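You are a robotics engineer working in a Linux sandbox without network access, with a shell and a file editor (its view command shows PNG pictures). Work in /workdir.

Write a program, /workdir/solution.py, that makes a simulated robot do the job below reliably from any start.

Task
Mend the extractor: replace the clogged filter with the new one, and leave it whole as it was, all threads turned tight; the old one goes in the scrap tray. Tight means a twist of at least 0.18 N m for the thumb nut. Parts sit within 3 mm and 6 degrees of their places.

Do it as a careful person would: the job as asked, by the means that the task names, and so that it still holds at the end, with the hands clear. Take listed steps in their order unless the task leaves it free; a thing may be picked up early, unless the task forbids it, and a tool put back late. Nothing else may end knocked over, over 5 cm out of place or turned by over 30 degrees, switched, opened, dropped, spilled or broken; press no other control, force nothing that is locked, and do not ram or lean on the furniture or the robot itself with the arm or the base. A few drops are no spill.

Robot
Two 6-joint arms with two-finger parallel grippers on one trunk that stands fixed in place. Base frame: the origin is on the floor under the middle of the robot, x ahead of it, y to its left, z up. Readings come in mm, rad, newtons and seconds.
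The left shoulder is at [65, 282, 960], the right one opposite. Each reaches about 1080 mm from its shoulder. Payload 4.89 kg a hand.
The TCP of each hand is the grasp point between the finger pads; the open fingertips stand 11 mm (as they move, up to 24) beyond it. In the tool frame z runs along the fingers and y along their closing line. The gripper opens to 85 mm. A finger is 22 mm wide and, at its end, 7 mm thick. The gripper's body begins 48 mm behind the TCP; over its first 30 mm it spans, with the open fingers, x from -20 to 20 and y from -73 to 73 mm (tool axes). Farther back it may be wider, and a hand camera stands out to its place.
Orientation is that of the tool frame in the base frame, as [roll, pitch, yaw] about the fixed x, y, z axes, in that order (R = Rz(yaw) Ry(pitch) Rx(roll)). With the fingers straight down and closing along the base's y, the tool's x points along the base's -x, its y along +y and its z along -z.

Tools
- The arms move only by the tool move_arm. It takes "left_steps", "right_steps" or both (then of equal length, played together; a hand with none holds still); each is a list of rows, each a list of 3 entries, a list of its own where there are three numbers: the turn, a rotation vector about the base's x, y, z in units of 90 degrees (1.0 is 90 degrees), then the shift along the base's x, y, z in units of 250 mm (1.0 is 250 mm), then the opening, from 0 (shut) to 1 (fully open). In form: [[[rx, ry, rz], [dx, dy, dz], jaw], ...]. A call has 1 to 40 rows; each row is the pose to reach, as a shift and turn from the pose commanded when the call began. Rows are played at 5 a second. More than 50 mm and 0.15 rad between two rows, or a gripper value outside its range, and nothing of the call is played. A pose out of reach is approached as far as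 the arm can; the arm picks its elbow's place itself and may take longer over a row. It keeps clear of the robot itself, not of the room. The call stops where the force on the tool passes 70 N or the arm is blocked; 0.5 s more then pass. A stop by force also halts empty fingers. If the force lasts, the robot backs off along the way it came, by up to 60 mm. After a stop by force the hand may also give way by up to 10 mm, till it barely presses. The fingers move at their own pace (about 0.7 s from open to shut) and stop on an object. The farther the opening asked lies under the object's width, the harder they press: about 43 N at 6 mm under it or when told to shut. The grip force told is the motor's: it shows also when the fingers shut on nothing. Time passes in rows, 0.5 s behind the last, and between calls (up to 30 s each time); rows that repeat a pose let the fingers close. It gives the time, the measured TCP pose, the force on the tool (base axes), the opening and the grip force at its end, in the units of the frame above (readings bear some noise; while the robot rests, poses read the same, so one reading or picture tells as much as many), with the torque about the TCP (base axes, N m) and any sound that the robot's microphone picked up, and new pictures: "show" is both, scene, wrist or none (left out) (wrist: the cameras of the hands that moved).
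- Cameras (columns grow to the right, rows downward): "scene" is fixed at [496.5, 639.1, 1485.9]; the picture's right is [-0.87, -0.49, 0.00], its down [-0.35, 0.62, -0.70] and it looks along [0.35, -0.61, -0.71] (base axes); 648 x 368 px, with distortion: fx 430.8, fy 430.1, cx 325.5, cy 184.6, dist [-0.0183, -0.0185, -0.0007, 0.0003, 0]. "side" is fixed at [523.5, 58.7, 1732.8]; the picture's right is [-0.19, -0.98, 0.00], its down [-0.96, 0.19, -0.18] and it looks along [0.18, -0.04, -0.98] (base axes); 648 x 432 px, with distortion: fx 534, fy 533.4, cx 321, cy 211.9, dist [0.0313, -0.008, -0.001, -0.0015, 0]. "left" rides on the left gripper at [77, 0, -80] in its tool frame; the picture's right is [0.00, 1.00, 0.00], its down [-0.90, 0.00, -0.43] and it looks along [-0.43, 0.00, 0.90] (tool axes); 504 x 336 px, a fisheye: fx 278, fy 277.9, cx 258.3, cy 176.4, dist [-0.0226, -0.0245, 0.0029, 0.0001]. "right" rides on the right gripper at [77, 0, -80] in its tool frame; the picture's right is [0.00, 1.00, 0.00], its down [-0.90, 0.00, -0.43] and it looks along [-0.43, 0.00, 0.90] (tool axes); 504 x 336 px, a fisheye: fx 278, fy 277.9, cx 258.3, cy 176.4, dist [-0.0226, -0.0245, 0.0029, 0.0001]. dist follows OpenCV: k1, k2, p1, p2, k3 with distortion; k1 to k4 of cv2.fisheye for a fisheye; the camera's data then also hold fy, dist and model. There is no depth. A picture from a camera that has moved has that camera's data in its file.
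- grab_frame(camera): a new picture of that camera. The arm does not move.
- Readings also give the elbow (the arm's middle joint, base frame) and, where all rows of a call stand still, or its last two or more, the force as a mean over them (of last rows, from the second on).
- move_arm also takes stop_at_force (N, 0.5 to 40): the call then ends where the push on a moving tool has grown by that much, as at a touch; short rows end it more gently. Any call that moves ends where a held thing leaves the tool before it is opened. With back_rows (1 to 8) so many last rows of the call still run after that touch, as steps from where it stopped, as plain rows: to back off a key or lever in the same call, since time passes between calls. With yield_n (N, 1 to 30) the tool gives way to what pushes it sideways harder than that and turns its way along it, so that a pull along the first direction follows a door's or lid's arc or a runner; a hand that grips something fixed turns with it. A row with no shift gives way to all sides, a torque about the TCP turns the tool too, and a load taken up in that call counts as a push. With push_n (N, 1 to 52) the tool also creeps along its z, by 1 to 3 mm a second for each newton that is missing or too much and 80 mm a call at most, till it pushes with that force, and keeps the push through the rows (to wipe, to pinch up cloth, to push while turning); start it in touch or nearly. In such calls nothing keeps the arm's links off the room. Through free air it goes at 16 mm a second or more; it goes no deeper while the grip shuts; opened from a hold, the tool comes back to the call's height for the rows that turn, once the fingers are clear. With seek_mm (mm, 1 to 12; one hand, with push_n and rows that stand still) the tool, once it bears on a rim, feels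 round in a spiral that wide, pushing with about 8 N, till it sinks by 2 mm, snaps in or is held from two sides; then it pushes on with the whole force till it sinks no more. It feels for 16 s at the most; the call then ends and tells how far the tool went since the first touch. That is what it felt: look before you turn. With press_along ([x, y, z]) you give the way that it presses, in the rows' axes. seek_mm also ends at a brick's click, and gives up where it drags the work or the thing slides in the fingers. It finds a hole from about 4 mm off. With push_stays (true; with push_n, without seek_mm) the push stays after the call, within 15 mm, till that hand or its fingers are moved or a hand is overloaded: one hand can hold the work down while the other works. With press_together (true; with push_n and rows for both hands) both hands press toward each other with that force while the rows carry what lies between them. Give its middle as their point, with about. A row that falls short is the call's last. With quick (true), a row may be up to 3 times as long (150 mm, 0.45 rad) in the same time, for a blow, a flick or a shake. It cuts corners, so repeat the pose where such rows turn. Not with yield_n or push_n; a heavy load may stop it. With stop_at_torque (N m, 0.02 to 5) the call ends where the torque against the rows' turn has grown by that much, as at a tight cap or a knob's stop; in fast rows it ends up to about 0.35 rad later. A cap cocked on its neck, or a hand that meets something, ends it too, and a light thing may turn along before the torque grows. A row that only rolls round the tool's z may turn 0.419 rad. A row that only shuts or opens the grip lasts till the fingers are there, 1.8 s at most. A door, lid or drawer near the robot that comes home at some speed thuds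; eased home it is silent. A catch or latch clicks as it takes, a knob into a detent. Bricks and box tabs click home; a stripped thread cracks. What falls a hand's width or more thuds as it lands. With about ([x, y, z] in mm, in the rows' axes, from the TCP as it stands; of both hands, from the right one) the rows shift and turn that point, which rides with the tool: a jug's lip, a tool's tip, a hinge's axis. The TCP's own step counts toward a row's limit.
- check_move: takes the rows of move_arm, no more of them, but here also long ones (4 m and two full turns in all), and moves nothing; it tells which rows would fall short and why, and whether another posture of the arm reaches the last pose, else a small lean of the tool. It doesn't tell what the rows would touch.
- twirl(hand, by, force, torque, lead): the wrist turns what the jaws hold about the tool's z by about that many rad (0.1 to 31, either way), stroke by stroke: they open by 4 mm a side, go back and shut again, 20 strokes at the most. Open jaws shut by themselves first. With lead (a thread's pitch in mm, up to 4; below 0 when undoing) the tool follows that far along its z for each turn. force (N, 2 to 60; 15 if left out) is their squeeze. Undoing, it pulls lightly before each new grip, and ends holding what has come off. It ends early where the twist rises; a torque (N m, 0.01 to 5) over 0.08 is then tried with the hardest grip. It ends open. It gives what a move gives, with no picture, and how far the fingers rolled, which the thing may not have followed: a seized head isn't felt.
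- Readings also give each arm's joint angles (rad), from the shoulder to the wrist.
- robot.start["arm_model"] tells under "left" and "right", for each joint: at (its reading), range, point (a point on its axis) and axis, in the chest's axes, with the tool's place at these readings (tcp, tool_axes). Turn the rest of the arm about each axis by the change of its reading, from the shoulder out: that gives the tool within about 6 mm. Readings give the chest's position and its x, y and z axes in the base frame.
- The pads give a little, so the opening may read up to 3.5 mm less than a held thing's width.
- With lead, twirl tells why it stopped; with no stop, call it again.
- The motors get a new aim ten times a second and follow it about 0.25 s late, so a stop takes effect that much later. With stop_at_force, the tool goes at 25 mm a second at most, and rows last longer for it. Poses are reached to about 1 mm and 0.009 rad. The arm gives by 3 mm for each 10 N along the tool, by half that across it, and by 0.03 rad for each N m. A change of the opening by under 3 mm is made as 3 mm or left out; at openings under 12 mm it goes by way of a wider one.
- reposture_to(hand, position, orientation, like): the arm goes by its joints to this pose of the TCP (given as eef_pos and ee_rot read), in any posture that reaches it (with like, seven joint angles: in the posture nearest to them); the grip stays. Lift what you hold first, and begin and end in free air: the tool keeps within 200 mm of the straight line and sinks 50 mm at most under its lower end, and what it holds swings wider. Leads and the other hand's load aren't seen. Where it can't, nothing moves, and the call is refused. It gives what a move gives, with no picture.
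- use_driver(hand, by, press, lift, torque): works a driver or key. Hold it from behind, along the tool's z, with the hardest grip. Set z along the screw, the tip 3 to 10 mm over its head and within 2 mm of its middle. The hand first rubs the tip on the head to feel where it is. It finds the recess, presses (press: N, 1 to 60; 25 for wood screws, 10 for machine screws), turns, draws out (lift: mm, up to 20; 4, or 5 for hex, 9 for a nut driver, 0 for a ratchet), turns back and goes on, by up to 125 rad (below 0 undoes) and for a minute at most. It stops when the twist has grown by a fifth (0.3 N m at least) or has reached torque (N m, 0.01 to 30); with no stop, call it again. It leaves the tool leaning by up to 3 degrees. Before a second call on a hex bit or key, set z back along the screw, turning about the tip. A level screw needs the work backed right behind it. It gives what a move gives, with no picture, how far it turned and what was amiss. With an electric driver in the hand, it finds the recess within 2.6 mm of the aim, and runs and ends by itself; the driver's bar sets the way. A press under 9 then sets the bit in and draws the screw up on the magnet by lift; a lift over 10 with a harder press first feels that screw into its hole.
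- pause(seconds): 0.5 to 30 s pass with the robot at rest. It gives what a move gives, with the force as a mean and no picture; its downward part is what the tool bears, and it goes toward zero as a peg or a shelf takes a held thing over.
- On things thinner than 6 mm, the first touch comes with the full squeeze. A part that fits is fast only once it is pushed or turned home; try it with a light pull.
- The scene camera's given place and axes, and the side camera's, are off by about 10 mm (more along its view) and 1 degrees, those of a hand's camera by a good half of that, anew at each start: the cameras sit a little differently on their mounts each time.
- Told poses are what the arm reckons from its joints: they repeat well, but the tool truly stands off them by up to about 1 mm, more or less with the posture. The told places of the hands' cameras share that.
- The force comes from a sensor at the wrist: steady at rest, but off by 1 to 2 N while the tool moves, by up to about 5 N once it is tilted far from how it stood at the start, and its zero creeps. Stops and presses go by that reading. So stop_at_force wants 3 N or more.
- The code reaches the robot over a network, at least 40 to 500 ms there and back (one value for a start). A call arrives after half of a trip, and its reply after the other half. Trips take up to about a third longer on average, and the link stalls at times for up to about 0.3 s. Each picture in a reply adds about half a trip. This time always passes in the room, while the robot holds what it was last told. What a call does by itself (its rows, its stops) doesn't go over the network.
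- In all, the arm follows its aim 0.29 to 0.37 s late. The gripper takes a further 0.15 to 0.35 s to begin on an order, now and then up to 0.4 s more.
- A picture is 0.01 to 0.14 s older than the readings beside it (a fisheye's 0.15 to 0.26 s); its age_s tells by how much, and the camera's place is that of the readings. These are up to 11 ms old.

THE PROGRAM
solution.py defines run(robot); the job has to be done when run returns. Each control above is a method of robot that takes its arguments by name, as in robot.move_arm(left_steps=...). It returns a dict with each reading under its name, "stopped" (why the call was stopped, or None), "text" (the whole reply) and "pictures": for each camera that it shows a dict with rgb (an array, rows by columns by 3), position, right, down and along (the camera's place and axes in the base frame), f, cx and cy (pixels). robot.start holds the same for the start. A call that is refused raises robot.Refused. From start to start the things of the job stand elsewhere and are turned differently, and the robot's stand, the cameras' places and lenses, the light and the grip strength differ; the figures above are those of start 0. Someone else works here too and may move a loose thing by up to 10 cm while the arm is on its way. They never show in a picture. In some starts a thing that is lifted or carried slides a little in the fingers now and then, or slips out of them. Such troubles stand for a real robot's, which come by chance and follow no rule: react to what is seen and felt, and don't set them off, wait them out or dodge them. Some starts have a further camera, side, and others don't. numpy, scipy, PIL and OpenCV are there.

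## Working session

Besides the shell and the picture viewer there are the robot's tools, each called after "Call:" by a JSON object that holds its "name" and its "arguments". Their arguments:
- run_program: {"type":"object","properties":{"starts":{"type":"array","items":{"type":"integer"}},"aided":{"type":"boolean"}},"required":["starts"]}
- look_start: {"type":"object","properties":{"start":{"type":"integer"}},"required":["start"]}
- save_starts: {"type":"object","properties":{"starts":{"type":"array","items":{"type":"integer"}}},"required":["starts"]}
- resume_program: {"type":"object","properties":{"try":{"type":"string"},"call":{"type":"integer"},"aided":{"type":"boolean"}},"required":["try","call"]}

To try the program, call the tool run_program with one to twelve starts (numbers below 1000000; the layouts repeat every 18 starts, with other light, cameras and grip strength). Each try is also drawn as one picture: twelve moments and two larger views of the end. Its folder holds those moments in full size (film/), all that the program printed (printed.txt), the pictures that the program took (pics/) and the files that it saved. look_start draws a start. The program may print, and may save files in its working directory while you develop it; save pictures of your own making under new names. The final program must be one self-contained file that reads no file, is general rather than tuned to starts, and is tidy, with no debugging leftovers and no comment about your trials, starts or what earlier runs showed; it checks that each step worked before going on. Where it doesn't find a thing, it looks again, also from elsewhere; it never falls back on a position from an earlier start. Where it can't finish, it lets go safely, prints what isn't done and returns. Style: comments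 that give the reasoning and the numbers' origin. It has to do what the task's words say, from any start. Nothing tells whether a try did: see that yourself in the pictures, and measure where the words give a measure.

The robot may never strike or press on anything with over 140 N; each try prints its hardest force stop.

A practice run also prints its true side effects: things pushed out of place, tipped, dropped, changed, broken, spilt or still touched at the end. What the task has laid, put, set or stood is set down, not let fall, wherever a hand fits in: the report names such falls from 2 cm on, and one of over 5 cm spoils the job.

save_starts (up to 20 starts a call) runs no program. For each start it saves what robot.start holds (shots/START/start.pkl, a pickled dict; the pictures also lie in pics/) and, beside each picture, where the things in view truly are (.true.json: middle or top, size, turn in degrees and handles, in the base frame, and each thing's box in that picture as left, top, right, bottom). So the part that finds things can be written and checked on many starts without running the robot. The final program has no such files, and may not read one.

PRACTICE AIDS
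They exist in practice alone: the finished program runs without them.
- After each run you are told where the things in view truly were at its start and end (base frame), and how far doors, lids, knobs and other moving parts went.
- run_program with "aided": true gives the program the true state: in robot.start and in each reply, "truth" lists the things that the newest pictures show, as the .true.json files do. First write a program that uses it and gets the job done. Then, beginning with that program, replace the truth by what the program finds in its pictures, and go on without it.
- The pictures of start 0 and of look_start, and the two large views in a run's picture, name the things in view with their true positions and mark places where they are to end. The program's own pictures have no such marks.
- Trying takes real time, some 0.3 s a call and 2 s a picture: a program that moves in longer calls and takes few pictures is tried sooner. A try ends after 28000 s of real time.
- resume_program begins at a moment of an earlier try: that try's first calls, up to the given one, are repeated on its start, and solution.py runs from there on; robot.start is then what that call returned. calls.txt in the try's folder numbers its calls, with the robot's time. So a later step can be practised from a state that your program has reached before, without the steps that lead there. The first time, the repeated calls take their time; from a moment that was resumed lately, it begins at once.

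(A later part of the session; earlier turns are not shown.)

```bash
cd /workdir && ls && ls dev runs && wc dev/sol.py dev/tail.py && cat dev/mk.sh && sed -n 1,420p dev/sol.py
```

```text
__pycache__
dev
pics
runs
shots
solution.py
start0
dev:
M0.pkl
base.py
cam.py
g.png
grid.py
lst.py
m_left0.png
m_left1.png
m_right0.png
m_right1.png
m_scene0.png
m_scene1.png
m_side0.png
m_side1.png
mk.sh
mont.py
sol.py
t1.py
t2.py
t3.py
t4.py
t5.py
t6.py
t7.py
t8.py
tail.py
vis.py

runs:
002_start0
003_start0
004_start0
005_start0
006_start0
007_start0
007_start10
007_start14
007_start5
008_start0
  992  6293 47491 dev/sol.py
   59   366  3053 dev/tail.py
 1051  6659 50544 total
cd /workdir; cat dev/sol.py dev/tail.py > solution.py; python3 -m py_compile solution.py && echo ok
"""Replaces the clogged filter of a fume extractor.

The order is the leaflet's, backward and then forward: thumb nuts off, grille off, old
filter into the scrap tray, new filter in, grille on, thumb nuts on and tight.

The parts fit with about 1 mm to spare, while a hand camera may sit 10 mm off its told
place. So each hand first calibrates its camera on the extractor. From then on a part is
measured just before it is gripped and again in the fingers just before it is put down,
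is lowered by touch, and is looked at once more after the fingers have let go.

Lengths are in mm, angles in degrees unless said otherwise, and poses are 4x4 matrices.
"""
import itertools

import cv2
import numpy as np
from scipy.optimize import least_squares
from scipy.spatial.transform import Rotation

# The extractor. Heights count from its rim, on which the grille lies. The figures are
# measured in rectified close-ups and by touch.
HOUSING = np.array([75.0, 68.0])  # half its length and half its width
BENCH = -80.0
WELL_FLOOR = -30.0
GRILLE_TOP = 4.0
THREAD_START = 9.7      # where a nut's underside rests on the stud before it is turned
STUD_TIP = 16.0
STUD = 65.5             # from the middle to either stud
PITCH = 1.0             # of the M6 thread
TRAY_FLOOR = 4.0        # over the bench

USUAL_BENCH_Z = 740.0   # only the middle of the first search; the height is then measured
TRAVEL = 68.0           # TCP height at which a held part clears studs and handle by 10 mm
TIGHT = 0.3             # N m: the 0.18 asked for, with room for the sensor's 0.03 error
TOUCH = 5.0             # N: safely over the 2 N that the sensor is off in motion


class Miss(Exception):
    """An attempt went wrong; looking and trying again may mend it."""


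class Stuck(Exception):
    """The job can't be carried on."""


# ------------------------------------------------------------------------------ poses

def pose(x=0.0, y=0.0, z=0.0, yaw=0.0):
    """A level pose."""
    c, s = np.cos(np.radians(yaw)), np.sin(np.radians(yaw))
    return np.array([[c, -s, 0, x], [s, c, 0, y], [0, 0, 1, z], [0, 0, 0, 1.0]])


def nudge(six):
    """The pose made of a shift and a rotation vector."""
    T = np.eye(4)
    T[:3, :3] = Rotation.from_rotvec(six[3:], degrees=True).as_matrix()
    T[:3, 3] = six[:3]
    return T


def difference(T, start):
    """The shift and the rotation vector, in base axes, that lead from start to T."""
    turn = Rotation.from_matrix(T[:3, :3] @ start[:3, :3].T).as_rotvec(degrees=True)
    return T[:3, 3] - start[:3, 3], turn


def fingers_down(x, y, z, yaw=0.0, lean=0.0):
    """A tool pose; lean swings the fingertips away from the side that the camera is on."""
    return pose(x, y, z, yaw) @ nudge([0, 0, 0, 0, -lean, 0]) @ np.diag([-1.0, 1, -1, 1])


def raised(T, height):
    return pose(z=height) @ T


def inv(T):
    return np.linalg.inv(T)


def apply(T, points):
    return np.asarray(points, float) @ T[:3, :3].T + T[:3, 3]


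def yaw_of(T):
    """Read off the y axis, which for a tool is the closing line and stays level."""
    return np.degrees(np.arctan2(-T[0, 1], T[1, 1]))


def tilt_of(T):
    return np.degrees(np.arccos(np.clip(T[2, 2], -1, 1)))


def wrap(angle, period):
    return (angle + period / 2) % period - period / 2


def apart(T, other):
    """The level distance between two poses."""
    return np.linalg.norm(T[:2, 3] - other[:2, 3])


def fingertip(gap):
    """How far the fingertips stand beyond the TCP: 24 shut, 22.2 at a gap of 40, 11 open."""
    return 24.0 - 13.0 * (max(gap, 0.0) / 85.0) ** 2.6


# ------------------------------------------------------------------------------ parts

def rectangle(x0, x1, y0, y1, sign=1, corner=3.0, step=2.5):
    """Edge points (x, y, nx, ny); the normals point outward, or inward for a sign of -1."""
    def along(a, b):
        return np.linspace(a + corner, b - corner, max(1, round((b - a - 2 * corner) / step) + 1))
    return ([(x, y, 0, n * sign) for x in along(x0, x1) for y, n in ((y0, -1), (y1, 1))]
            + [(x, y, n * sign, 0) for y in along(y0, y1) for x, n in ((x0, -1), (x1, 1))])


def circle(radius, count, sign=1):
    angles = np.arange(count) * 2 * np.pi / count
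    return [(radius * c, radius * s, c * sign, s * sign)
            for c, s in zip(np.cos(angles), np.sin(angles))]


def grille_edges():
    """A 150 x 124 plate; nine 3 mm bars and a 10 mm cross bar divide its 100 mm window."""
    bars = np.arange(-40.0, 41.0, 10.0)
    slots = zip([-50.0, *(bars + 1.5)], [*(bars - 1.5), 50.0])
    return (rectangle(-75, 75, -62, 62, corner=7, step=2)
            + [edge for x0, x1 in slots for y0, y1 in ((-50, -5), (5, 50))
               for edge in rectangle(x0, x1, y0, y1, -1, corner=2.5, step=5)])


class Part:
    """A thing known by the edges of a flat face. Its origin is the middle of its underside.

    top: that face's height.  wall: the depth of the side walls below it, if they are of
    the face's colour.  mix: the blend of red, green and blue in which the face outshines
    what borders it, by at least contrast grey levels a pixel.  period: the turn after
    which it looks the same, 0 if it is round.  least: the lowest believable search score.
    width, floor, height: the width of what is gripped, and the heights of its foot and top.
    tint: the range of (red - blue) / (red + blue) on the face.
    """

    def __init__(self, name, edges, top, mix, contrast, period, least, wall=0.0,
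                 width=0.0, floor=0.0, height=0.0, tint=(-1.0, 1.0)):
        edges = np.array(edges, float)
        self.points = np.column_stack([edges[:, :2], np.full(len(edges), top)])
        self.normals = np.column_stack([edges[:, 2:], np.zeros(len(edges))])
        self.radius = np.hypot(edges[:, 0], edges[:, 1]).max()
        self.name, self.top, self.mix = name, top, np.array(mix, np.float32)
        self.contrast, self.period, self.least, self.wall = contrast, period, least, wall
        self.width, self.floor, self.height, self.tint = width, floor, height, tint

    def turns(self, spread=180.0):
        """Turns to try, 3 degrees apart: the worst misfit is then 2 mm at the part's rim."""
        spread = min(spread, self.period / 2)
        return np.arange(-spread, spread + 0.1, 3.0)


# Blue less green sets the grille off even from the blue bench. Red alone marks a nut,
# whether it shows as brass or glares white.
GRILLE = Part("grille", grille_edges(), 4.0, (0, -1, 1), 2.0, 180, 0.3, wall=4.0,
              width=8.0, floor=4.0, height=24.0)
NUT = Part("thumb nut", circle(12.7, 40) + circle(2.8, 12, -1), 15.0, (1, 0, 0), 6.0, 0, 0.6,
           width=26.0, height=15.0)
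# A filter is known by the 100 mm medium in its dark frame: white if new, brown if clogged.
NEW_FILTER, OLD_FILTER = (
    Part(name, rectangle(-50, 50, -50, 50), 12.0, (0.5, 0.5, 0), 4.0, 90, 0.45,
         width=18.0, floor=12.0, height=27.0, tint=tint)
    for name, tint in (("new filter", (-1.0, 0.19)), ("clogged filter", (0.19, 1.0))))
TRAY = Part("scrap tray", rectangle(-80, 80, -75, 75, corner=10), 28.0, (1, 0, -1), 8.0, 180,
            0.5, tint=(0.3, 1.0))


# --------------------------------------------------------------------------- pictures

class View:
    """A hand camera's picture, with the tool's pose and opening when it was taken."""

    def __init__(self, picture, tool, mount, gap):
        self.lens, self.tool, self.camera, self.gap = picture, tool, tool @ mount, gap
        self.rgb = picture["rgb"].astype(np.float32)
        # Blur acts on linear light and sharpening on grey levels; with an exponent between
        # the two, an edge's steepest point leans least toward either side.
        self.linear = 255 * (self.rgb / 255) ** 1.4

    def pixels(self, points, camera=None):
        """Where points of the base frame fall in the picture, by OpenCV's fisheye model."""
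        camera = self.camera if camera is None else camera
        x, y, z = np.moveaxis(apply(inv(camera), points), -1, 0)
        radius = np.hypot(x, y) + 1e-9
        angle = np.minimum(np.arctan2(radius, z), 1.5)
        scale = angle * np.polyval([*self.lens["dist"][::-1], 1.0], angle ** 2) / radius
        return np.stack([self.lens["f"] * x * scale + self.lens["cx"],
                         self.lens["fy"] * y * scale + self.lens["cy"]], -1)

    def shows(self, points):
        """Which points lie in the picture and not behind the hand's own fingers."""
        u, v = np.moveaxis(self.pixels(points), -1, 0)
        rows, columns = self.rgb.shape[:2]
        shown = (u > 3) & (u < columns - 4) & (v > 3) & (v < rows - 4)
        # The lens's image circle ends 55 degrees off its axis.
        shown &= np.hypot(u - self.lens["cx"], v - self.lens["cy"]) < 0.96 * self.lens["f"]
        eye = apply(inv(self.tool), self.camera[:3, 3])
        ray = apply(inv(self.tool), points) - eye
        for face in (12.0, 0.0, -12.0):  # slices through the 22 mm wide fingers
            along = (face - eye[0]) / np.minimum(ray[..., 0], -1e-6)
            out = np.abs(eye[1] + along * ray[..., 1]) - self.gap / 2
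            back = fingertip(self.gap) + 2 - (eye[2] + along * ray[..., 2])
            thickness = 10 + 0.3 * back + np.maximum(0, back - 35)  # the links spread out
            shown &= ~((along < 1) & (back > 0) & (out > -2) & (out < thickness))
        return shown


def sample(image, pixels):
    pixels = pixels.astype(np.float32)
    return cv2.remap(image, pixels[..., 0], pixels[..., 1], cv2.INTER_CUBIC,
                     borderMode=cv2.BORDER_REPLICATE)


def plane_grid(frame, half, step):
    """Points of a frame's xy plane; x runs down the rows and y along the columns."""
    xs, ys = (np.arange(-round(h / step), round(h / step) + 1) * step for h in half)
    x, y = np.meshgrid(xs, ys, indexing="ij")
    return apply(frame, np.stack([x, y, np.zeros_like(x)], -1))


def search(view, part, frames, reach, turns, count=1):
    """The best separate matches for a part lying in the plane of any of the frames.

    The picture is flattened onto the plane of the part's face. A match's score is the share
    of the part's edges that meet a colour step of the right direction there, so neither
    the light's strength nor its colour matters.
    """
    step = 1.0 if reach < 40 or part.radius < 20 else 1.5  # mm a cell
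    rim = int(part.radius / step) + 2
    half = (round(reach / step) + rim) * step
    image = view.rgb @ part.mix
    kernels = []
    for turn in turns:
        kernel = np.zeros((2 * rim + 1, 2 * rim + 1, 3), np.float32)
        cells = np.round(apply(pose(yaw=turn), part.points)[:, :2] / step).astype(int) + rim
        weights = apply(pose(z=1, yaw=turn), part.normals) / len(cells)
        np.add.at(kernel, tuple(cells.T), weights)
        kernels.append((turn, kernel[..., :2].copy(), kernel[..., 2].copy()))
    matches = []
    for frame in frames:
        grid = plane_grid(frame @ pose(z=part.top), (half, half), step)
        shown = view.shows(grid).astype(np.float32)
        flat = cv2.GaussianBlur(sample(image, view.pixels(grid)), (0, 0), 1.0)
        slope = -np.stack(np.gradient(flat), -1)
        slope *= (shown / (np.linalg.norm(slope, axis=-1) + part.contrast / 2))[..., None]
        for turn, normals, presence in kernels:
            seen = cv2.matchTemplate(shown, presence, cv2.TM_CCORR)
            # The floor of 0.6 keeps a mostly hidden part from scoring well.
            scores = cv2.matchTemplate(slope, normals, cv2.TM_CCORR) / np.maximum(seen, 0.6)
            for _ in range(count):
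                cell = np.unravel_index(scores.argmax(), scores.shape)
                x, y = (np.array(cell) - np.array(scores.shape) // 2) * step
                matches.append((scores[cell], frame @ pose(x, y, 0, turn)))
                cv2.circle(scores, (int(cell[1]), int(cell[0])), rim, -1.0, -1)
    best = []
    for score, T in sorted(matches, key=lambda match: -match[0]):
        if score > part.least and all(apart(T, other) > part.radius for other in best):
            best.append(T)
    return best[:count]


class Edges:
    """The steepest colour steps within span mm of the edges of a part at pose T."""

    def __init__(self, view, part, T, span):
        points, normals = apply(T, part.points), part.normals @ T[:3, :3].T
        # A side wall that faces the camera smears the step, so such edges are left out.
        sight = view.camera[:3, 3] - points
        smear = part.wall * np.sum(sight * normals, 1) / np.abs(sight @ T[:3, 2])
        use = (smear < 0.4) & view.shows(points + span * normals)
        use &= view.shows(points - span * normals)

        at = view.pixels(points)
        tangent = view.pixels(points + np.cross(T[:3, 2], normals)) - at
        tangent /= np.linalg.norm(tangent, axis=1, keepdims=True) + 1e-9
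        across = tangent[:, ::-1] * [1, -1]
        per_mm = np.sum((view.pixels(points + normals) - at) * across, 1)
        across *= np.sign(per_mm)[:, None]
        limit = np.clip(span * np.abs(per_mm), 1.5, 10.0)

        offsets = np.arange(-12.0, 12.1, 0.5)
        line = at[:, None] + offsets[:, None] * across[:, None]
        image = view.linear @ part.mix
        level = np.mean([sample(image, line + k * tangent[:, None]) for k in (-1, 0, 1)], 0)
        slope = (level[:, :-4] + level[:, 1:-3] - level[:, 3:-1] - level[:, 4:]) / 3
        offsets = offsets[2:-2]
        peak = np.where(np.abs(offsets) <= limit[:, None], slope, -np.inf).argmax(1)
        before, top, after = (slope[np.arange(len(at)), peak + k] for k in (-1, 0, 1))
        good = use & (top > part.contrast) & (top >= before) & (top >= after)
        # The vertex of the parabola through the three slopes around the peak.
        shift = offsets[peak] + 0.25 * (after - before) / np.maximum(2 * top - before - after, 1e-6)

        self.view, self.sought = view, max(use.sum(), 0.25 * len(use))
        self.points, self.across = part.points[good], across[good]
        self.found = (at + shift[:, None] * across)[good]

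    def errors(self, T, camera=None):
        """How far, in pixels, the steps lie from the edges of the part at pose T."""
        return np.sum((self.view.pixels(apply(T, self.points), camera) - self.found)
                      * self.across, 1)


def solve(residuals, start):
    """Least squares in which edges over half a pixel off count less and less."""
    return start + least_squares(lambda step: residuals(start + step), np.zeros(len(start)),
                                 loss="cauchy", f_scale=0.5, max_nfev=25).x


def refine(view, part, start, slack):
    """Fits a part's pose to its edges, or gives None if under 80 % of them then agree.

    slack tells how far each of the six freedoms is likely to be off. A seventh unknown is
    the glow, in pixels, by which bright faces look wider than they are.
    """
    scale, x, T = np.append(slack, 0.3), np.zeros(7), start
    for span in (3.0, 1.5, 1.0):
        edges = Edges(view, part, T, span)

        def residuals(x):
            *six, glow = x * scale
            return np.append(edges.errors(start @ nudge(six)) + glow, 0.3 * x)

        x = solve(residuals, x)
        T = start @ nudge((x * scale)[:6])
    return T if np.sum(np.abs(edges.errors(T)) < 1) > 0.8 * edges.sought else None


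def tint(view, part, T):
    """How much redder than blue the part's face is, taken a little inside its edges."""
    points = apply(T, part.points * [0.85, 0.85, 1])
    red, _, blue = np.median(sample(view.rgb, view.pixels(points[view.shows(points)])[None])[0], 0)
    return (red - blue) / (red + blue + 1)


def detect(view, part, frames, reach, spread=180.0, count=1, slack=(5, 5, 5, 3, 3, 3)):
    """The poses, best first, at which the picture shows the part near the frames."""
    fits = (refine(view, part, T, slack)
            for T in search(view, part, frames, reach, part.turns(spread), count))
    return [T for T in fits if T is not None and part.tint[0] < tint(view, part, T) < part.tint[1]]


def along_pleats(view, T):
    """A filter's pose, turned by a quarter if need be, so that its pleats run along x."""
    grid = plane_grid(T @ pose(z=NEW_FILTER.top), (44, 44), 0.5)
    medium = view.shows(grid) & (np.linalg.norm(grid - grid.mean((0, 1)), axis=-1) > 28)
    flat = cv2.GaussianBlur(sample(view.rgb[..., 1], view.pixels(grid)), (0, 0), 1.0)
    along_x, along_y = (np.abs(slope)[medium].mean() for slope in np.gradient(flat))
    return T if along_x < along_y else T @ pose(yaw=90)


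# ---------------------------------------------------------------------------- one arm

class Hand:
    """An arm with its gripper and camera."""

    def __init__(self, robot, name):
        self.robot, self.name, self.reading = robot, name, robot.start
        self.side = 1 if name == "left" else -1
        self.shoulder = np.add(robot.start["arm_model"][name]["point"][0],
                               robot.start["chest position"])
        self.rest = fingers_down(560, 400 * self.side, 1060)  # out of the other arm's way
        self.jaw = 85.0
        self.mount = np.eye(4)  # the camera in the tool frame, as specified
        self.mount[:3, :3] = np.array([[0, 1, 0], [-0.9026, 0, -0.4305], [-0.4305, 0, 0.9026]]).T
        self.mount[:3, 3] = 77, 0, -80
        self.rim = None   # the extractor's pose, as this arm reckons it; x runs along the studs
        self.part = None  # what is held,
        self.hold = None  # its pose in the tool frame,
        self.home = None  # and a place where it can be put down

    @property
    def tool(self):
        T = np.eye(4)
        T[:3, :3] = Rotation.from_euler("xyz", self.reading[f"{self.name}_ee_rot"]).as_matrix()
        T[:3, 3] = self.reading[f"{self.name}_eef_pos"]
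        return T

    @property
    def gap(self):
        return self.reading[f"{self.name}_finger_gap"]

    def posture(self, T):
        """For a tool pose: the reach left over, the arm's bearing and the last joint's roll.

        From the arm model: the wrist is 242 behind the TCP, 134 to the inside of the arm's
        plane and 100 beyond the end of the 425 + 392 long arm.
        """
        wrist = apply(T, [0, 0, -242]) - self.shoulder
        bearing = (np.arctan2(wrist[1], wrist[0])
                   + self.side * np.arcsin(134 / max(np.hypot(wrist[0], wrist[1]), 134)))
        normal = np.array([-np.sin(bearing), np.cos(bearing), 0])
        outward = np.cross(T[:3, 2], normal)
        end = wrist - normal * (wrist @ normal) - 100 * outward / np.linalg.norm(outward)
        bearing = np.degrees(bearing)
        return 817 - np.linalg.norm(end), bearing, wrap(yaw_of(T) - bearing, 360)

    def reaches(self, T):
        """With 6 mm to spare for corrections, and 15 degrees short of the roll's stop."""
        spare, _, roll = self.posture(T)
        return spare > 6 and abs(roll) < 160

    def drawn_in(self, T):
        """The pose, moved toward the shoulder until it is in easy reach."""
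        while self.posture(T)[0] < 20:
            inward = self.shoulder[:2] - T[:2, 3]
            T = pose(*(5 * inward / np.linalg.norm(inward))) @ T
        return T

    def play(self, poses, start, touch=None):
        """One move_arm call through the poses; tells whether a touch ended it."""
        rows = []
        for T in poses:
            shift, turn = difference(T, start)
```

```bash
cd /workdir && sed -n 420,1000p dev/sol.py
```

```text
            shift, turn = difference(T, start)
            rows.append([(turn / 90).tolist(), (shift / 250).tolist(), self.jaw / 85])
        options = {"stop_at_force": touch} if touch else {}
        self.reading = self.robot.move_arm(**{f"{self.name}_steps": rows}, **options)
        if self.part and self.gap < self.part.width - 4.5:  # the pads give by 3.5 at most
            name, self.part = self.part.name, None
            raise Miss(f"the {name} slipped out of the fingers")
        if self.reading["stopped"] and not touch:
            raise Miss(f"the {self.name} arm was stopped: {self.reading['stopped']}")
        return bool(self.reading["stopped"])

    def move(self, target, speed=40.0, touch=None):
        """Straight to a pose at speed mm a row; tells whether a touch of so many N ended it."""
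        start = self.tool
        # The turn about the vertical goes the way round that avoids the roll's stop.
        swing = sum(self.posture(target)[1:]) - sum(self.posture(start)[1:])
        shift = target[:3, 3] - start[:3, 3]
        _, tilt = difference(pose(yaw=-swing) @ target, start)
        count = int(max(np.linalg.norm(shift) / speed, (abs(swing) + np.linalg.norm(tilt)) / 8)) + 1
        poses = []
        for share in np.arange(1, count + 1) / count:
            T = pose(yaw=swing * share) @ nudge([0, 0, 0, *(tilt * share)]) @ start
            T[:3, 3] = start[:3, 3] + shift * share
            poses.append(T)
        poses.append(target)  # one row at rest, for the arm follows 0.3 s late
        size = 40 if abs(swing) < 160 else 20  # a rotation vector can't pass half a turn
        for first in range(0, len(poses), size):
            if self.play(poses[first:first + size], poses[first - 1] if first else start, touch):
                return True
        if np.linalg.norm(self.tool[:3, 3] - target[:3, 3]) > 6:
            raise Miss(f"the {self.name} arm fell short")
        return False

    def settle(self, target):
        """The last fraction of a millimetre.

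        The joints stick for steps under about 1 mm or 0.5 degrees, so each correction
        comes as one longer step, from 3 mm higher up and a little to the side.
        """
        aside = target @ nudge([1.5, 1.5, -3, 0.8, 0.8, 1.5])
        for _ in range(5):
            shift, turn = difference(target, self.tool)
            if np.linalg.norm(shift[:2]) < 0.3 and abs(turn[2]) < 0.2 and abs(shift[2]) < 0.8:
                return
            self.play([aside, aside, target, target], self.tool)

    def travel(self, target, level, speed=40.0):
        """Up to the level, across, and down to the target."""
        start = self.tool
        if start[2, 3] < level - 2:
            self.move(raised(start, level - start[2, 3]), speed / 2)
        self.move(raised(target, max(0.0, level - target[2, 3])), speed)
        if target[2, 3] < level:
            self.move(target, speed / 2)

    def set_jaw(self, opening):
        self.jaw = opening
        self.play([self.tool] * 3, self.tool)

    def let_go(self):
        opening, self.part = self.part.width + 14, None
        self.set_jaw(opening)

    def twirl(self, by, force, torque):
        """Turns a nut by up to so many rad; gives why it stopped, or an empty text."""
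        self.reading = self.robot.twirl(hand=self.name, by=by, force=force, torque=torque,
                                        lead=float(np.sign(by)) * PITCH)
        self.jaw = self.gap
        return self.reading["stopped"] or ""

    def look(self):
        picture = self.robot.grab_frame(camera=self.name)["pictures"][self.name]
        return View(picture, self.tool, self.mount, self.gap)

    def check_hold(self):
        """Measures anew how the part sits in the fingers.

        The pads fix it along their closing line and nearly so in roll. It can slide along
        them and swing about that line.
        """
        view, part = self.look(), self.part
        for swings in ([0], [-5, 5, -10, 10, -16, 16, -24, 24]):
            pivot = pose(z=fingertip(0) - 7)  # the middle of the pads' contact
            frames = [view.tool @ pivot @ nudge([0, 0, slide, 0, swing, 0]) @ inv(pivot) @ self.hold
                      for swing in swings for slide in (-3, 0, 3, 6, 9)]
            for T in detect(view, part, frames, 12, spread=12):
                self.hold = inv(view.tool) @ T
                return
        raise Miss(f"the {part.name} isn't to be seen in the fingers")


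# ---------------------------------------------------------------------------- the job

# Corners of the gripper's links, body and camera in the tool frame, for clearance checks.
HAND_HULL = np.array([(x, y, -20) for x in (-15, 15) for y in (-45, 0, 45)]
                     + [(x, y, -48) for x in (-20, 20) for y in (-73, -36, 0, 36, 73)]
                     + [(x, y, -55) for x in (55, 105) for y in (-30, 0, 30)], float)

# Offsets (x, y, height, turn) for a part that catches on an edge; the fits take about 1 mm.
FEEL_AROUND = ([(0, 0, 0, 0)] * 2
               + [(0.9 * x, 0.9 * y, 0, 0) for x, y in ((1, 0), (-1, 0), (0, 1), (0, -1))]
               + [(0, 0, 0, 0.7), (0, 0, 0, -0.7)]
               + [(x, y, 0, 0) for x, y in itertools.product((1.1, -1.1), repeat=2)])


class Job:
    def __init__(self, robot):
        self.hands = [Hand(robot, "left"), Hand(robot, "right")]
        self.rim = pose(z=USUAL_BENCH_Z - BENCH)
        self.places = {}  # where the loose parts were last seen
        self.pleats = 0.0  # their direction in the old filter, from the line of the studs

    @property
    def level(self):
        return self.rim[2, 3] + TRAVEL

    @property
    def bench(self):
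        return self.rim[2, 3] + BENCH

    # ---- moving about

    def retire(self, hand):
        if np.linalg.norm(hand.tool[:3, 3] - hand.rest[:3, 3]) > 20:
            hand.travel(hand.rest, self.level)

    def go(self, hand, target):
        """Takes one hand somewhere, after sending the other out of its way."""
        for other in self.hands:
            if other is not hand:
                self.retire(other)
        hand.travel(target, self.level, 25.0 if hand.part else 40.0)

    def handiest(self, T):
        """The hand with the most reach to spare over a place."""
        return max(self.hands, key=lambda hand: hand.posture(fingers_down(*T[:3, 3]))[0])

    def look_from(self, hand, x, y, z, yaw=0.0, lean=0.0):
        hand.jaw = 85.0
        self.go(hand, hand.drawn_in(fingers_down(x, y, z, yaw, lean)))
        return hand.look()

    def clear_of_housing(self, tool):
        hull = apply(inv(self.rim) @ tool, HAND_HULL)
        inside = np.all(np.abs(hull[:, :2]) < HOUSING + 6, 1) & (hull[:, 2] < GRILLE_TOP + 4)
        return not inside.any()

    # ---- finding the extractor

    def find_extractor(self):
        """Two nuts with the grille between them; their spacing in the picture gives the height."""
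        plane = USUAL_BENCH_Z - BENCH + GRILLE_TOP
        for x, y in ((720, 0), (720, 220), (720, -220), (600, 0), (820, 120), (820, -120)):
            hand = self.handiest(pose(x, y, plane))
            view = self.look_from(hand, x, y, plane + 180)
            eye = view.camera[:3, 3]
            nuts = search(view, NUT, [pose(x + 80, y, plane)], 330, [0], count=10)
            for pair in itertools.combinations(nuts, 2):
                a, b = (apply(nut, [0, 0, NUT.top]) for nut in pair)
                scale = 2 * STUD / np.linalg.norm(a - b)
                if not 0.7 < scale < 1.3:
                    continue
                middle = eye + scale * ((a + b) / 2 - eye) - [0, 0, NUT.top + GRILLE_TOP]
                guess = pose(*middle, np.degrees(np.arctan2(*(a - b)[1::-1])) % 180)
                for T in detect(view, GRILLE, [raised(guess, h) for h in (-6, 0, 6)], 8, spread=3):
                    self.rim = pose(*T[:3, 3], yaw_of(T))
                    return
        raise Stuck("the extractor isn't to be seen")

    def calibrate(self, hand):
        """Fits the camera's mount and the extractor's pose to several views of the grille.

        Rolling the tool reveals the camera's place across the tool's axis, leaning it the
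        place along that axis, and shifting it the camera's own roll.
        """
        x, y, z = self.rim[:3, 3]
        sights = []
        for dx, dy, dz, yaw, lean in ((0, 0, 100, 0, 0), (0, 65, 70, -85, 0), (-40, 0, 70, 0, 28),
                                      (0, 65, 70, 0, 0), (0, -65, 70, 0, 0), (-20, 0, 80, 0, -12),
                                      (0, -65, 70, 85, 0)):
            view = self.look_from(hand, x + dx, y + dy, z + dz, yaw, lean)
            frames = [raised(self.rim, h) for h in range(-21, 22, 3)]
            sights += [Edges(view, GRILLE, T, 1.0) for T in detect(view, GRILLE, frames, 25, spread=3)]
        if len(sights) < 6:
            raise Miss(f"the {hand.name} camera saw the grille in only {len(sights)} views")

        def unpack(x):
            return hand.mount @ nudge(x[:6]), self.rim @ pose(*x[6:10])

        def residuals(x):  # x[10] is the glow; the mount is told to about 8 mm and 1 degree
            mount, rim = unpack(x)
            return np.concatenate([edges.errors(rim, edges.view.tool @ mount) + x[10]
                                   for edges in sights] + [x[:6] / [8, 8, 8, 1, 1, 1]])

        x = solve(residuals, least_squares(residuals, np.zeros(11)).x)
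        if np.median(np.abs(residuals(x))) > 0.6:  # pixels; a sound fit leaves about 0.2
            raise Miss(f"the {hand.name} camera's views don't agree")
        hand.mount, hand.rim = unpack(x)
        self.rim = hand.rim

    def survey(self):
        self.find_extractor()
        for hand in sorted(self.hands, key=lambda hand: hand is not self.handiest(self.rim)):
            self.persist(self.calibrate, hand)

    # ---- finding loose parts and room for them

    def sightings(self, view, part, near, reach, heights):
        """The parts of a kind that the view shows, nearest first, lying on anything level."""
        frames = [pose(*near[:2, 3], height, yaw_of(near)) for height in heights]
        found = detect(view, part, frames, reach, count=4 if part is NUT else 2)
        if part is NUT:
            # Nuts on the studs aren't loose, and those beyond the extractor are the leaflet's.
            found = [T for T in found if not self.on_stud(T) and T[0, 3] < self.rim[0, 3] + 120]
        return sorted(found, key=lambda T: apart(T, near))

    def on_stud(self, T):
        x, y, z = apply(inv(self.rim), T[:3, 3])
        return np.hypot(abs(x) - STUD, y) < 8 and z > -10

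    def find(self, part, near):
        """Looks for a part where it was last, then all over the bench from several sides."""
        x, y, z = near[:3, 3]
        heights = self.bench + np.arange(0.0, 101.0, 10.0)
        view = self.look_from(self.handiest(near), x, y, max(z + 140, self.level))
        for T in (self.sightings(view, part, near, 130, [z])
                  or self.sightings(view, part, near, 160, heights)):
            return T, view
        for dx, dy, yaw in ((-110, 0, 0), (-60, 200, -30), (-60, -200, 30), (30, 120, -90),
                            (30, -120, 90), (-60, 330, 0), (-60, -330, 0)):
            over = pose(dx, dy) @ self.rim
            view = self.look_from(self.handiest(over), *over[:2, 3], self.level + 70, yaw)
            for T in self.sightings(view, part, over, 250, heights):
                return T, view
        raise Stuck(f"the {part.name} isn't to be seen")

    def room_on_bench(self, hand):
        """Looks for bare bench; gives a function that allots places on it."""
        x, y, z = self.rim[:3, 3]
        view = self.look_from(hand, x - 130, y, z + 200)
        step = 3.0
        grid = plane_grid(self.rim @ pose(z=BENCH), (420, 260), step)
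        red, _, blue = np.moveaxis(sample(cv2.blur(view.rgb, (3, 3)), view.pixels(grid)), -1, 0)
        bare = view.shows(grid) & (blue - red > 0.17 * (blue + red))  # grey gives under 0.1
        # The grille is blue too: rule out what is seen through the plane of its top.
        eye = view.camera[:3, 3]
        through = apply(inv(self.rim), eye + (grid - eye) * (eye[2] - z) / (eye[2] - self.bench))
        bare &= np.any(np.abs(through[..., :2]) > HOUSING + 5, -1)
        bare = bare.astype(np.uint8)

        def allot(half, margin, near, usable):
            """The nearest usable place of that half size, with up to margin mm around it."""
            size = 2 * np.ceil(np.array(half) / step).astype(int) + 1
            fits = cv2.erode(bare, np.ones(size, np.uint8), borderValue=0)
            spare = cv2.distanceTransform(fits, cv2.DIST_L2, 3) * step
            cost = np.linalg.norm(grid - near[:3, 3], axis=-1) - 12 * np.minimum(spare, margin)
            for i, j in np.argwhere(fits)[np.argsort(cost[fits > 0])][::5]:
                place = pose(*grid[i, j], yaw_of(self.rim))
                if usable(place):
                    di, dj = size // 2 + 3
                    bare[max(i - di, 0):i + di + 1, max(j - dj, 0):j + dj + 1] = 0
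                    return place
            raise Stuck("there is no room on the bench")

        return allot

    def parking(self, hand, stud=None):
        """A place for the grille or, leaving that one free, for the nut of a stud."""
        allot = self.room_on_bench(hand)
        place = allot((78, 65), 14, self.rim, lambda T: self.plan(GRILLE, self.rim, [T]))
        if stud is not None:  # the room of the open fingers, well away from the bench's edge
            place = allot((32, 32), 30, stud, lambda T: self.plan(NUT, T, [stud], [hand]))
        return place

    # ---- gripping, carrying and putting down

    def plan(self, part, start, goals, hands=None):
        """The easiest (hand, grip, goal) that takes a part from start to one of the goals.

        A grip is the tool's pose in the part's frame. Leaning it adds reach, but a nut has
        to be held on the tool's axis. The grille's handle is flat; the others are round.
        """
        options = []
        for hand, lean, yaw, goal in itertools.product(
                hands or self.hands, [0] if part is NUT else range(0, 31, 5),
                (0, 180) if part is GRILLE else range(0, 360, 15), goals):
            # The lower corner of the 22 mm wide fingertips stays 1.5 mm over the floor.
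            tips = part.floor + 1.5 + 11 * np.sin(np.radians(lean))
            grip = fingers_down(0, 0, tips, yaw, lean) @ pose(z=-fingertip(0))
            ends = [start @ grip, goal @ grip]
            if all(hand.reaches(T) and hand.reaches(raised(T, max(self.level - T[2, 3], 0)))
                   and self.clear_of_housing(T) for T in ends):
                spare, _, roll = np.array([hand.posture(T) for T in ends]).T
                cost = 8 * lean + 0.2 * np.abs(roll).sum() - min(spare.min(), 60)
                options.append((cost, hand, grip, goal))
        return min(options, key=lambda option: option[0])[1:] if options else None

    def pick(self, part, T, goals, hands=None):
        """Grips a part that was seen at T; gives the hand and the goal that suits its grip."""
        plan = self.plan(part, T, goals, hands)
        if not plan:
            raise Miss(f"the {part.name} is out of reach")
        hand, grip, goal = plan
        hover = part.height - part.floor + 12
        hand.jaw = part.width + 18
        self.go(hand, raised(T @ grip, max(self.level - (T @ grip)[2, 3], hover)))
        # Two more looks on the way down, for someone may have moved it meanwhile.
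        for height in (hover + 30, hover):
            T = self.confirm(hand, part, T)
            hand.move(raised(T @ grip, height), 25)
        if part is not OLD_FILTER or T[2, 3] < self.bench + 20:  # from low down the rim hides it
            T = self.confirm(hand, part, T)
        hand.settle(raised(T @ grip, hover))
        if hand.move(T @ grip, 3.0, TOUCH):
            if hand.tool[2, 3] > (T @ grip)[2, 3] + 5:
                raise Miss(f"the fingers met something on their way to the {part.name}")
            hand.move(raised(hand.tool, 2.5))
        hand.set_jaw(0.0)
        if abs(hand.gap - part.width) > 3.5:
            hand.set_jaw(part.width + 18)
            raise Miss(f"the fingers didn't get hold of the {part.name}")
        hand.part, hand.hold, hand.home = part, inv(hand.tool) @ T, T
        return hand, goal

    def confirm(self, hand, part, T):
        """A closer look at a part that should be at T."""
        slack = (5, 5, 5, 3, 3, 3)
        if abs(T[2, 3] - self.bench) < (8 if part is NUT else 2.5) and tilt_of(T) < 15:
            T = pose(*T[:2, 3], self.bench, yaw_of(T))
            slack = (5, 5, 0.1, 0.01, 0.01, 3) if part is NUT else slack
        for fit in detect(hand.look(), part, [raised(T, h) for h in (0,)], 14, 6, slack=slack):
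            return fit
        raise Miss(f"the {part.name} is no longer where it was seen")

    def put(self, hand, goal, depth=0.0):
        """Carries the held part over its goal, lowers it by touch and lets go.

        depth is how far it has to slide down into a close fit.
        """
        part = hand.part
        target = goal @ inv(hand.hold)
        self.go(hand, raised(target, max(self.level - target[2, 3], depth + 12)))
        for offset in FEEL_AROUND if depth else FEEL_AROUND[:2]:
            hand.check_hold()
            target = goal @ pose(*offset) @ inv(hand.hold)
            hand.move(raised(target, depth + 10), 15)
            if depth:
                hand.check_hold()
                target = goal @ pose(*offset) @ inv(hand.hold)
                hand.move(raised(target, depth + 3), 8)
                hand.settle(raised(target, depth + 3))
            touched = hand.move(raised(target, -6), 1.5, TOUCH)
            # A nut that has caught on the stud's chamfer stands 3.5 mm high or more.
            if touched and hand.tool[2, 3] - target[2, 3] < (2.2 if depth else 4):
                hand.let_go()
                return
            hand.move(raised(target, depth + 14), 8)
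        raise Miss(f"the {part.name} doesn't go down into its place")

    def put_aside(self, hand):
        """Lowers whatever is held at its home until it touches, and lets go."""
        target = hand.home @ inv(hand.hold)
        target = target if hand.reaches(target) else hand.drawn_in(target)
        self.go(hand, raised(target, max(self.level - target[2, 3], 0)))
        hand.move(raised(target, -10), 3.0, TOUCH)
        hand.let_go()

    def recover(self):
        """Leaves both hands empty and lifted."""
        for hand in self.hands:
            try:
                if hand.part:
                    self.put_aside(hand)
            except Miss as miss:
                print(f"  {miss}")
            if not hand.part and hand.tool[2, 3] < self.level - 2:
                hand.set_jaw(max(hand.jaw, hand.gap + 10, 20.0) if hand.gap < 70 else 85.0)
                hand.move(hand.drawn_in(raised(hand.tool, self.level - hand.tool[2, 3])), 15)

    def persist(self, attempt, *arguments):
        for _ in range(5):
            try:
                return attempt(*arguments)
            except Miss as miss:
                print(f"  {miss}; trying again")
                self.recover()
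        raise Stuck("five attempts failed")

    def lies_at(self, hand, part, goal, tolerance):
        """Looks whether a part that has been let go lies at its goal; gives its pose."""
        x, y, z = goal[:3, 3]
        view = self.look_from(hand, x, y, max(z + 110, self.level))
        for T in detect(view, part, [goal], 14, 6):
            error = inv(goal) @ T
            if np.linalg.norm(error[:3, 3]) < tolerance and tilt_of(error) < 2.5:
                return T
        raise Miss(f"the {part.name} doesn't lie in its place")

    # ---- the thumb nuts

    def stud(self, end, hand=None, height=GRILLE_TOP):
        return (hand.rim if hand else self.rim) @ pose(end * STUD, 0, height)

    def nut_height(self, hand, end):
        """How far over the grille the nut on a stud stands; None if there is none."""
        seat = self.stud(end, hand)
        self.go(hand, fingers_down(*seat[:2, 3], self.level))
        frames = [raised(seat, h) for h in (0, 4, 8, 12)]
        # The stud fixes its place, so the slanting view tells its height.
        for T in search(view := hand.look(), NUT, frames, 1, [0]):
            fit = refine(view, NUT, pose(*seat[:2, 3], T[2, 3]), (0.1, 0.1, 5, 0.01, 0.01, 0.01))
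            if fit is not None:
                return fit[2, 3] - seat[2, 3]
        return None

    def straddle(self, hand, end, height, yaw=None):
        """Stands the open fingers upright around the stud, their tips height over the grille."""
        seat = self.stud(end, hand)
        target = fingers_down(*seat[:2, 3], seat[2, 3] + fingertip(0) + height,
                              yaw_of(hand.tool) if yaw is None else yaw)
        if not hand.reaches(target):  # twirl may have left the roll near its stop
            target = target @ pose(yaw=20 * np.sign(hand.posture(target)[2]))
        if hand.move(target, 3.0, TOUCH):
            raise Miss("the fingers met something on their way around the thumb nut")
        hand.settle(target)

    def feel_grille(self, hand, end):
        """Corrects the calibrated heights by a touch of the fingertips beside a nut."""
        seat = self.stud(end, hand)
        self.straddle(hand, end, 4.0)
        if hand.move(raised(hand.tool, -11), 0.8, TOUCH):
            error = hand.tool[2, 3] - fingertip(hand.gap) - seat[2, 3]
            hand.mount = pose(z=-error) @ hand.mount
            self.rim = hand.rim = raised(hand.rim, error)
        hand.move(raised(hand.tool, 5))

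    def unscrew(self, hand, end, height):
        """Turns the nut, which stands so high, off its stud and ends holding it."""
        seat = self.stud(end, hand)
        for _ in range(8):  # a call gives two turns or more, and the thread has seven
            self.straddle(hand, end, height + 1.5)
            stop = hand.twirl(-31, 40, 1.0)
            if hand.gap < NUT.width + 3:
                hand.part, hand.jaw = NUT, 0.0
                hand.hold = inv(hand.tool) @ pose(*apply(hand.tool, [0, 0, 26]), yaw_of(hand.tool))
                if not hand.move(raised(hand.tool, 14), 3.0, 10):
                    return
                hand.let_go()  # the thread still holds it
            elif stop:
                raise Miss(f"the thumb nut doesn't turn: {stop}")
            height = min(hand.tool[2, 3] - fingertip(0) - 1.5 - seat[2, 3], THREAD_START - GRILLE_TOP)
        raise Miss("the thumb nut doesn't come off")

    def take_off_nut(self, end):
        hand = self.handiest(self.stud(end))
        place = self.parking(hand, self.stud(end))
        hand.jaw = NUT.width + 14
        height = self.nut_height(hand, end)
        if height is not None:
            if height < 2:
                self.feel_grille(hand, end)
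                height = 0.0
            hand.home = place
            self.unscrew(hand, end, height)
        else:  # it has slipped out of the fingers
            T, _ = self.find(NUT, self.stud(end))
            if T[2, 3] < self.bench + 8:
                self.places[end] = T
                return
            hand, _ = self.pick(NUT, T, [place])
            hand.home = place
        self.put(hand, pose(*place[:3, 3], yaw_of(hand.tool @ hand.hold) - yaw_of(hand.tool)))
        self.places[end] = place

    def fit_nut(self, end):
        hand = self.handiest(self.stud(end))
        hand.jaw = NUT.width + 14
        if self.nut_height(hand, end) is None:
            T, _ = self.find(NUT, self.places[end])
            rest = self.stud(end, hand, THREAD_START)
            goals = [rest @ pose(yaw=turn) for turn in range(0, 360, 30)]
            _, goal = self.pick(NUT, T, goals, [hand])
            self.put(hand, goal, STUD_TIP - THREAD_START)
        for _ in range(6):  # a call gives two turns or more, and six are needed
            # From 4.5 mm up the tips can follow the thread for a call and not rub the grille.
            self.straddle(hand, end, 4.5)
            if "torque" in hand.twirl(31, 20, TIGHT):
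                break
        else:
            raise Miss("the thumb nut doesn't tighten")
        height = self.nut_height(hand, end)
        if height is None or height > 1.5:  # tight too soon: it has been started askew
            hand.home = self.places[end]
            self.unscrew(hand, end, height or 0.0)
            raise Miss("the thumb nut has jammed before it reached the grille")

    # ---- the grille and the filters

    def take_off_grille(self):
        if GRILLE not in self.places:
            self.places[GRILLE] = self.parking(self.handiest(self.rim))
        place = self.places[GRILLE]
        T, _ = self.find(GRILLE, self.rim)
        if T[2, 3] > self.bench + 3:  # else it has slipped out of the fingers onto the bench
            hand, _ = self.pick(GRILLE, T, [place])
            hand.home = place
            if hand.move(raised(hand.tool, STUD_TIP + 4), 4.0, 15):
                hand.let_go()
                raise Miss("the grille doesn't lift off")
            self.put(hand, place)
            T = self.lies_at(hand, GRILLE, place, 10)
        self.places[GRILLE] = T

    def scrap_old_filter(self):
        tray, _ = self.find(TRAY, self.places.get(TRAY, self.rim @ pose(z=BENCH)))
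        self.places[TRAY] = tray = pose(*tray[:2, 3], self.bench, yaw_of(tray))
        T, view = self.find(OLD_FILTER, self.rim @ pose(z=WELL_FLOOR))
        floor = raised(tray, TRAY_FLOOR)
        if apart(T, self.rim) < 3 and T[2, 3] < self.rim[2, 3] + WELL_FLOOR + 3:
            self.pleats = 90 * round((yaw_of(along_pleats(view, T)) - yaw_of(self.rim)) / 90)
        if apart(T, floor) < 25 and T[2, 3] < floor[2, 3] + 3 and tilt_of(T) < 3:
            return
        hand, goal = self.pick(OLD_FILTER, T, [floor @ pose(yaw=turn) for turn in range(0, 360, 90)])
        hand.home = goal
        self.put(hand, goal)
        self.lies_at(hand, OLD_FILTER, goal, 12)

    def fit_new_filter(self):
        T, _ = self.find(NEW_FILTER, self.places.get(NEW_FILTER, self.rim @ pose(z=BENCH)))
        T, view = self.find(NEW_FILTER, T)  # from close by, the pleats show
        self.places[NEW_FILTER] = T = along_pleats(view, T)
        turns = (self.pleats, self.pleats + 180)
        hand, goal = self.pick(NEW_FILTER, T, [self.rim @ pose(0, 0, WELL_FLOOR, t) for t in turns])
        goal = hand.rim @ inv(self.rim) @ goal
        self.put(hand, goal, -WELL_FLOOR)
        self.lies_at(hand, NEW_FILTER, goal, 2.5)

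    def fit_grille(self):
        T, _ = self.find(GRILLE, self.places[GRILLE])
        self.places[GRILLE] = T
        # Either way round would fit; this is the way it came off.
        T = T if abs(wrap(yaw_of(T) - yaw_of(self.rim), 360)) < 90 else T @ pose(yaw=180)
        hand, _ = self.pick(GRILLE, T, [self.rim])
        self.put(hand, hand.rim, STUD_TIP)
        self.lies_at(hand, GRILLE, hand.rim, 2.0)

    def leave(self):
        self.recover()
        for hand in self.hands:
            self.retire(hand)


def run(robot):
    job = Job(robot)
    steps = [("find the extractor", job.survey),
             ("take off the first thumb nut", job.take_off_nut, 1),
             ("take off the second thumb nut", job.take_off_nut, -1),
             ("take off the grille", job.take_off_grille),
             ("put the clogged filter in the scrap tray", job.scrap_old_filter),
             ("fit the new filter", job.fit_new_filter),
             ("fit the grille", job.fit_grille),
             ("fit and tighten the first thumb nut", job.fit_nut, 1),
             ("fit and tighten the second thumb nut", job.fit_nut, -1)]
    try:
        while steps:
            job.persist(*steps[0][1:])
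            print(f"done: {steps.pop(0)[0]}")
    except (Stuck, Miss, robot.Refused) as trouble:
        print(f"Stopped, for {trouble}. Not done: " + "; ".join(step[0] for step in steps))
    try:
        job.leave()
    except (Miss, robot.Refused) as trouble:
        print(f"The hands aren't back at rest, for {trouble}")
```

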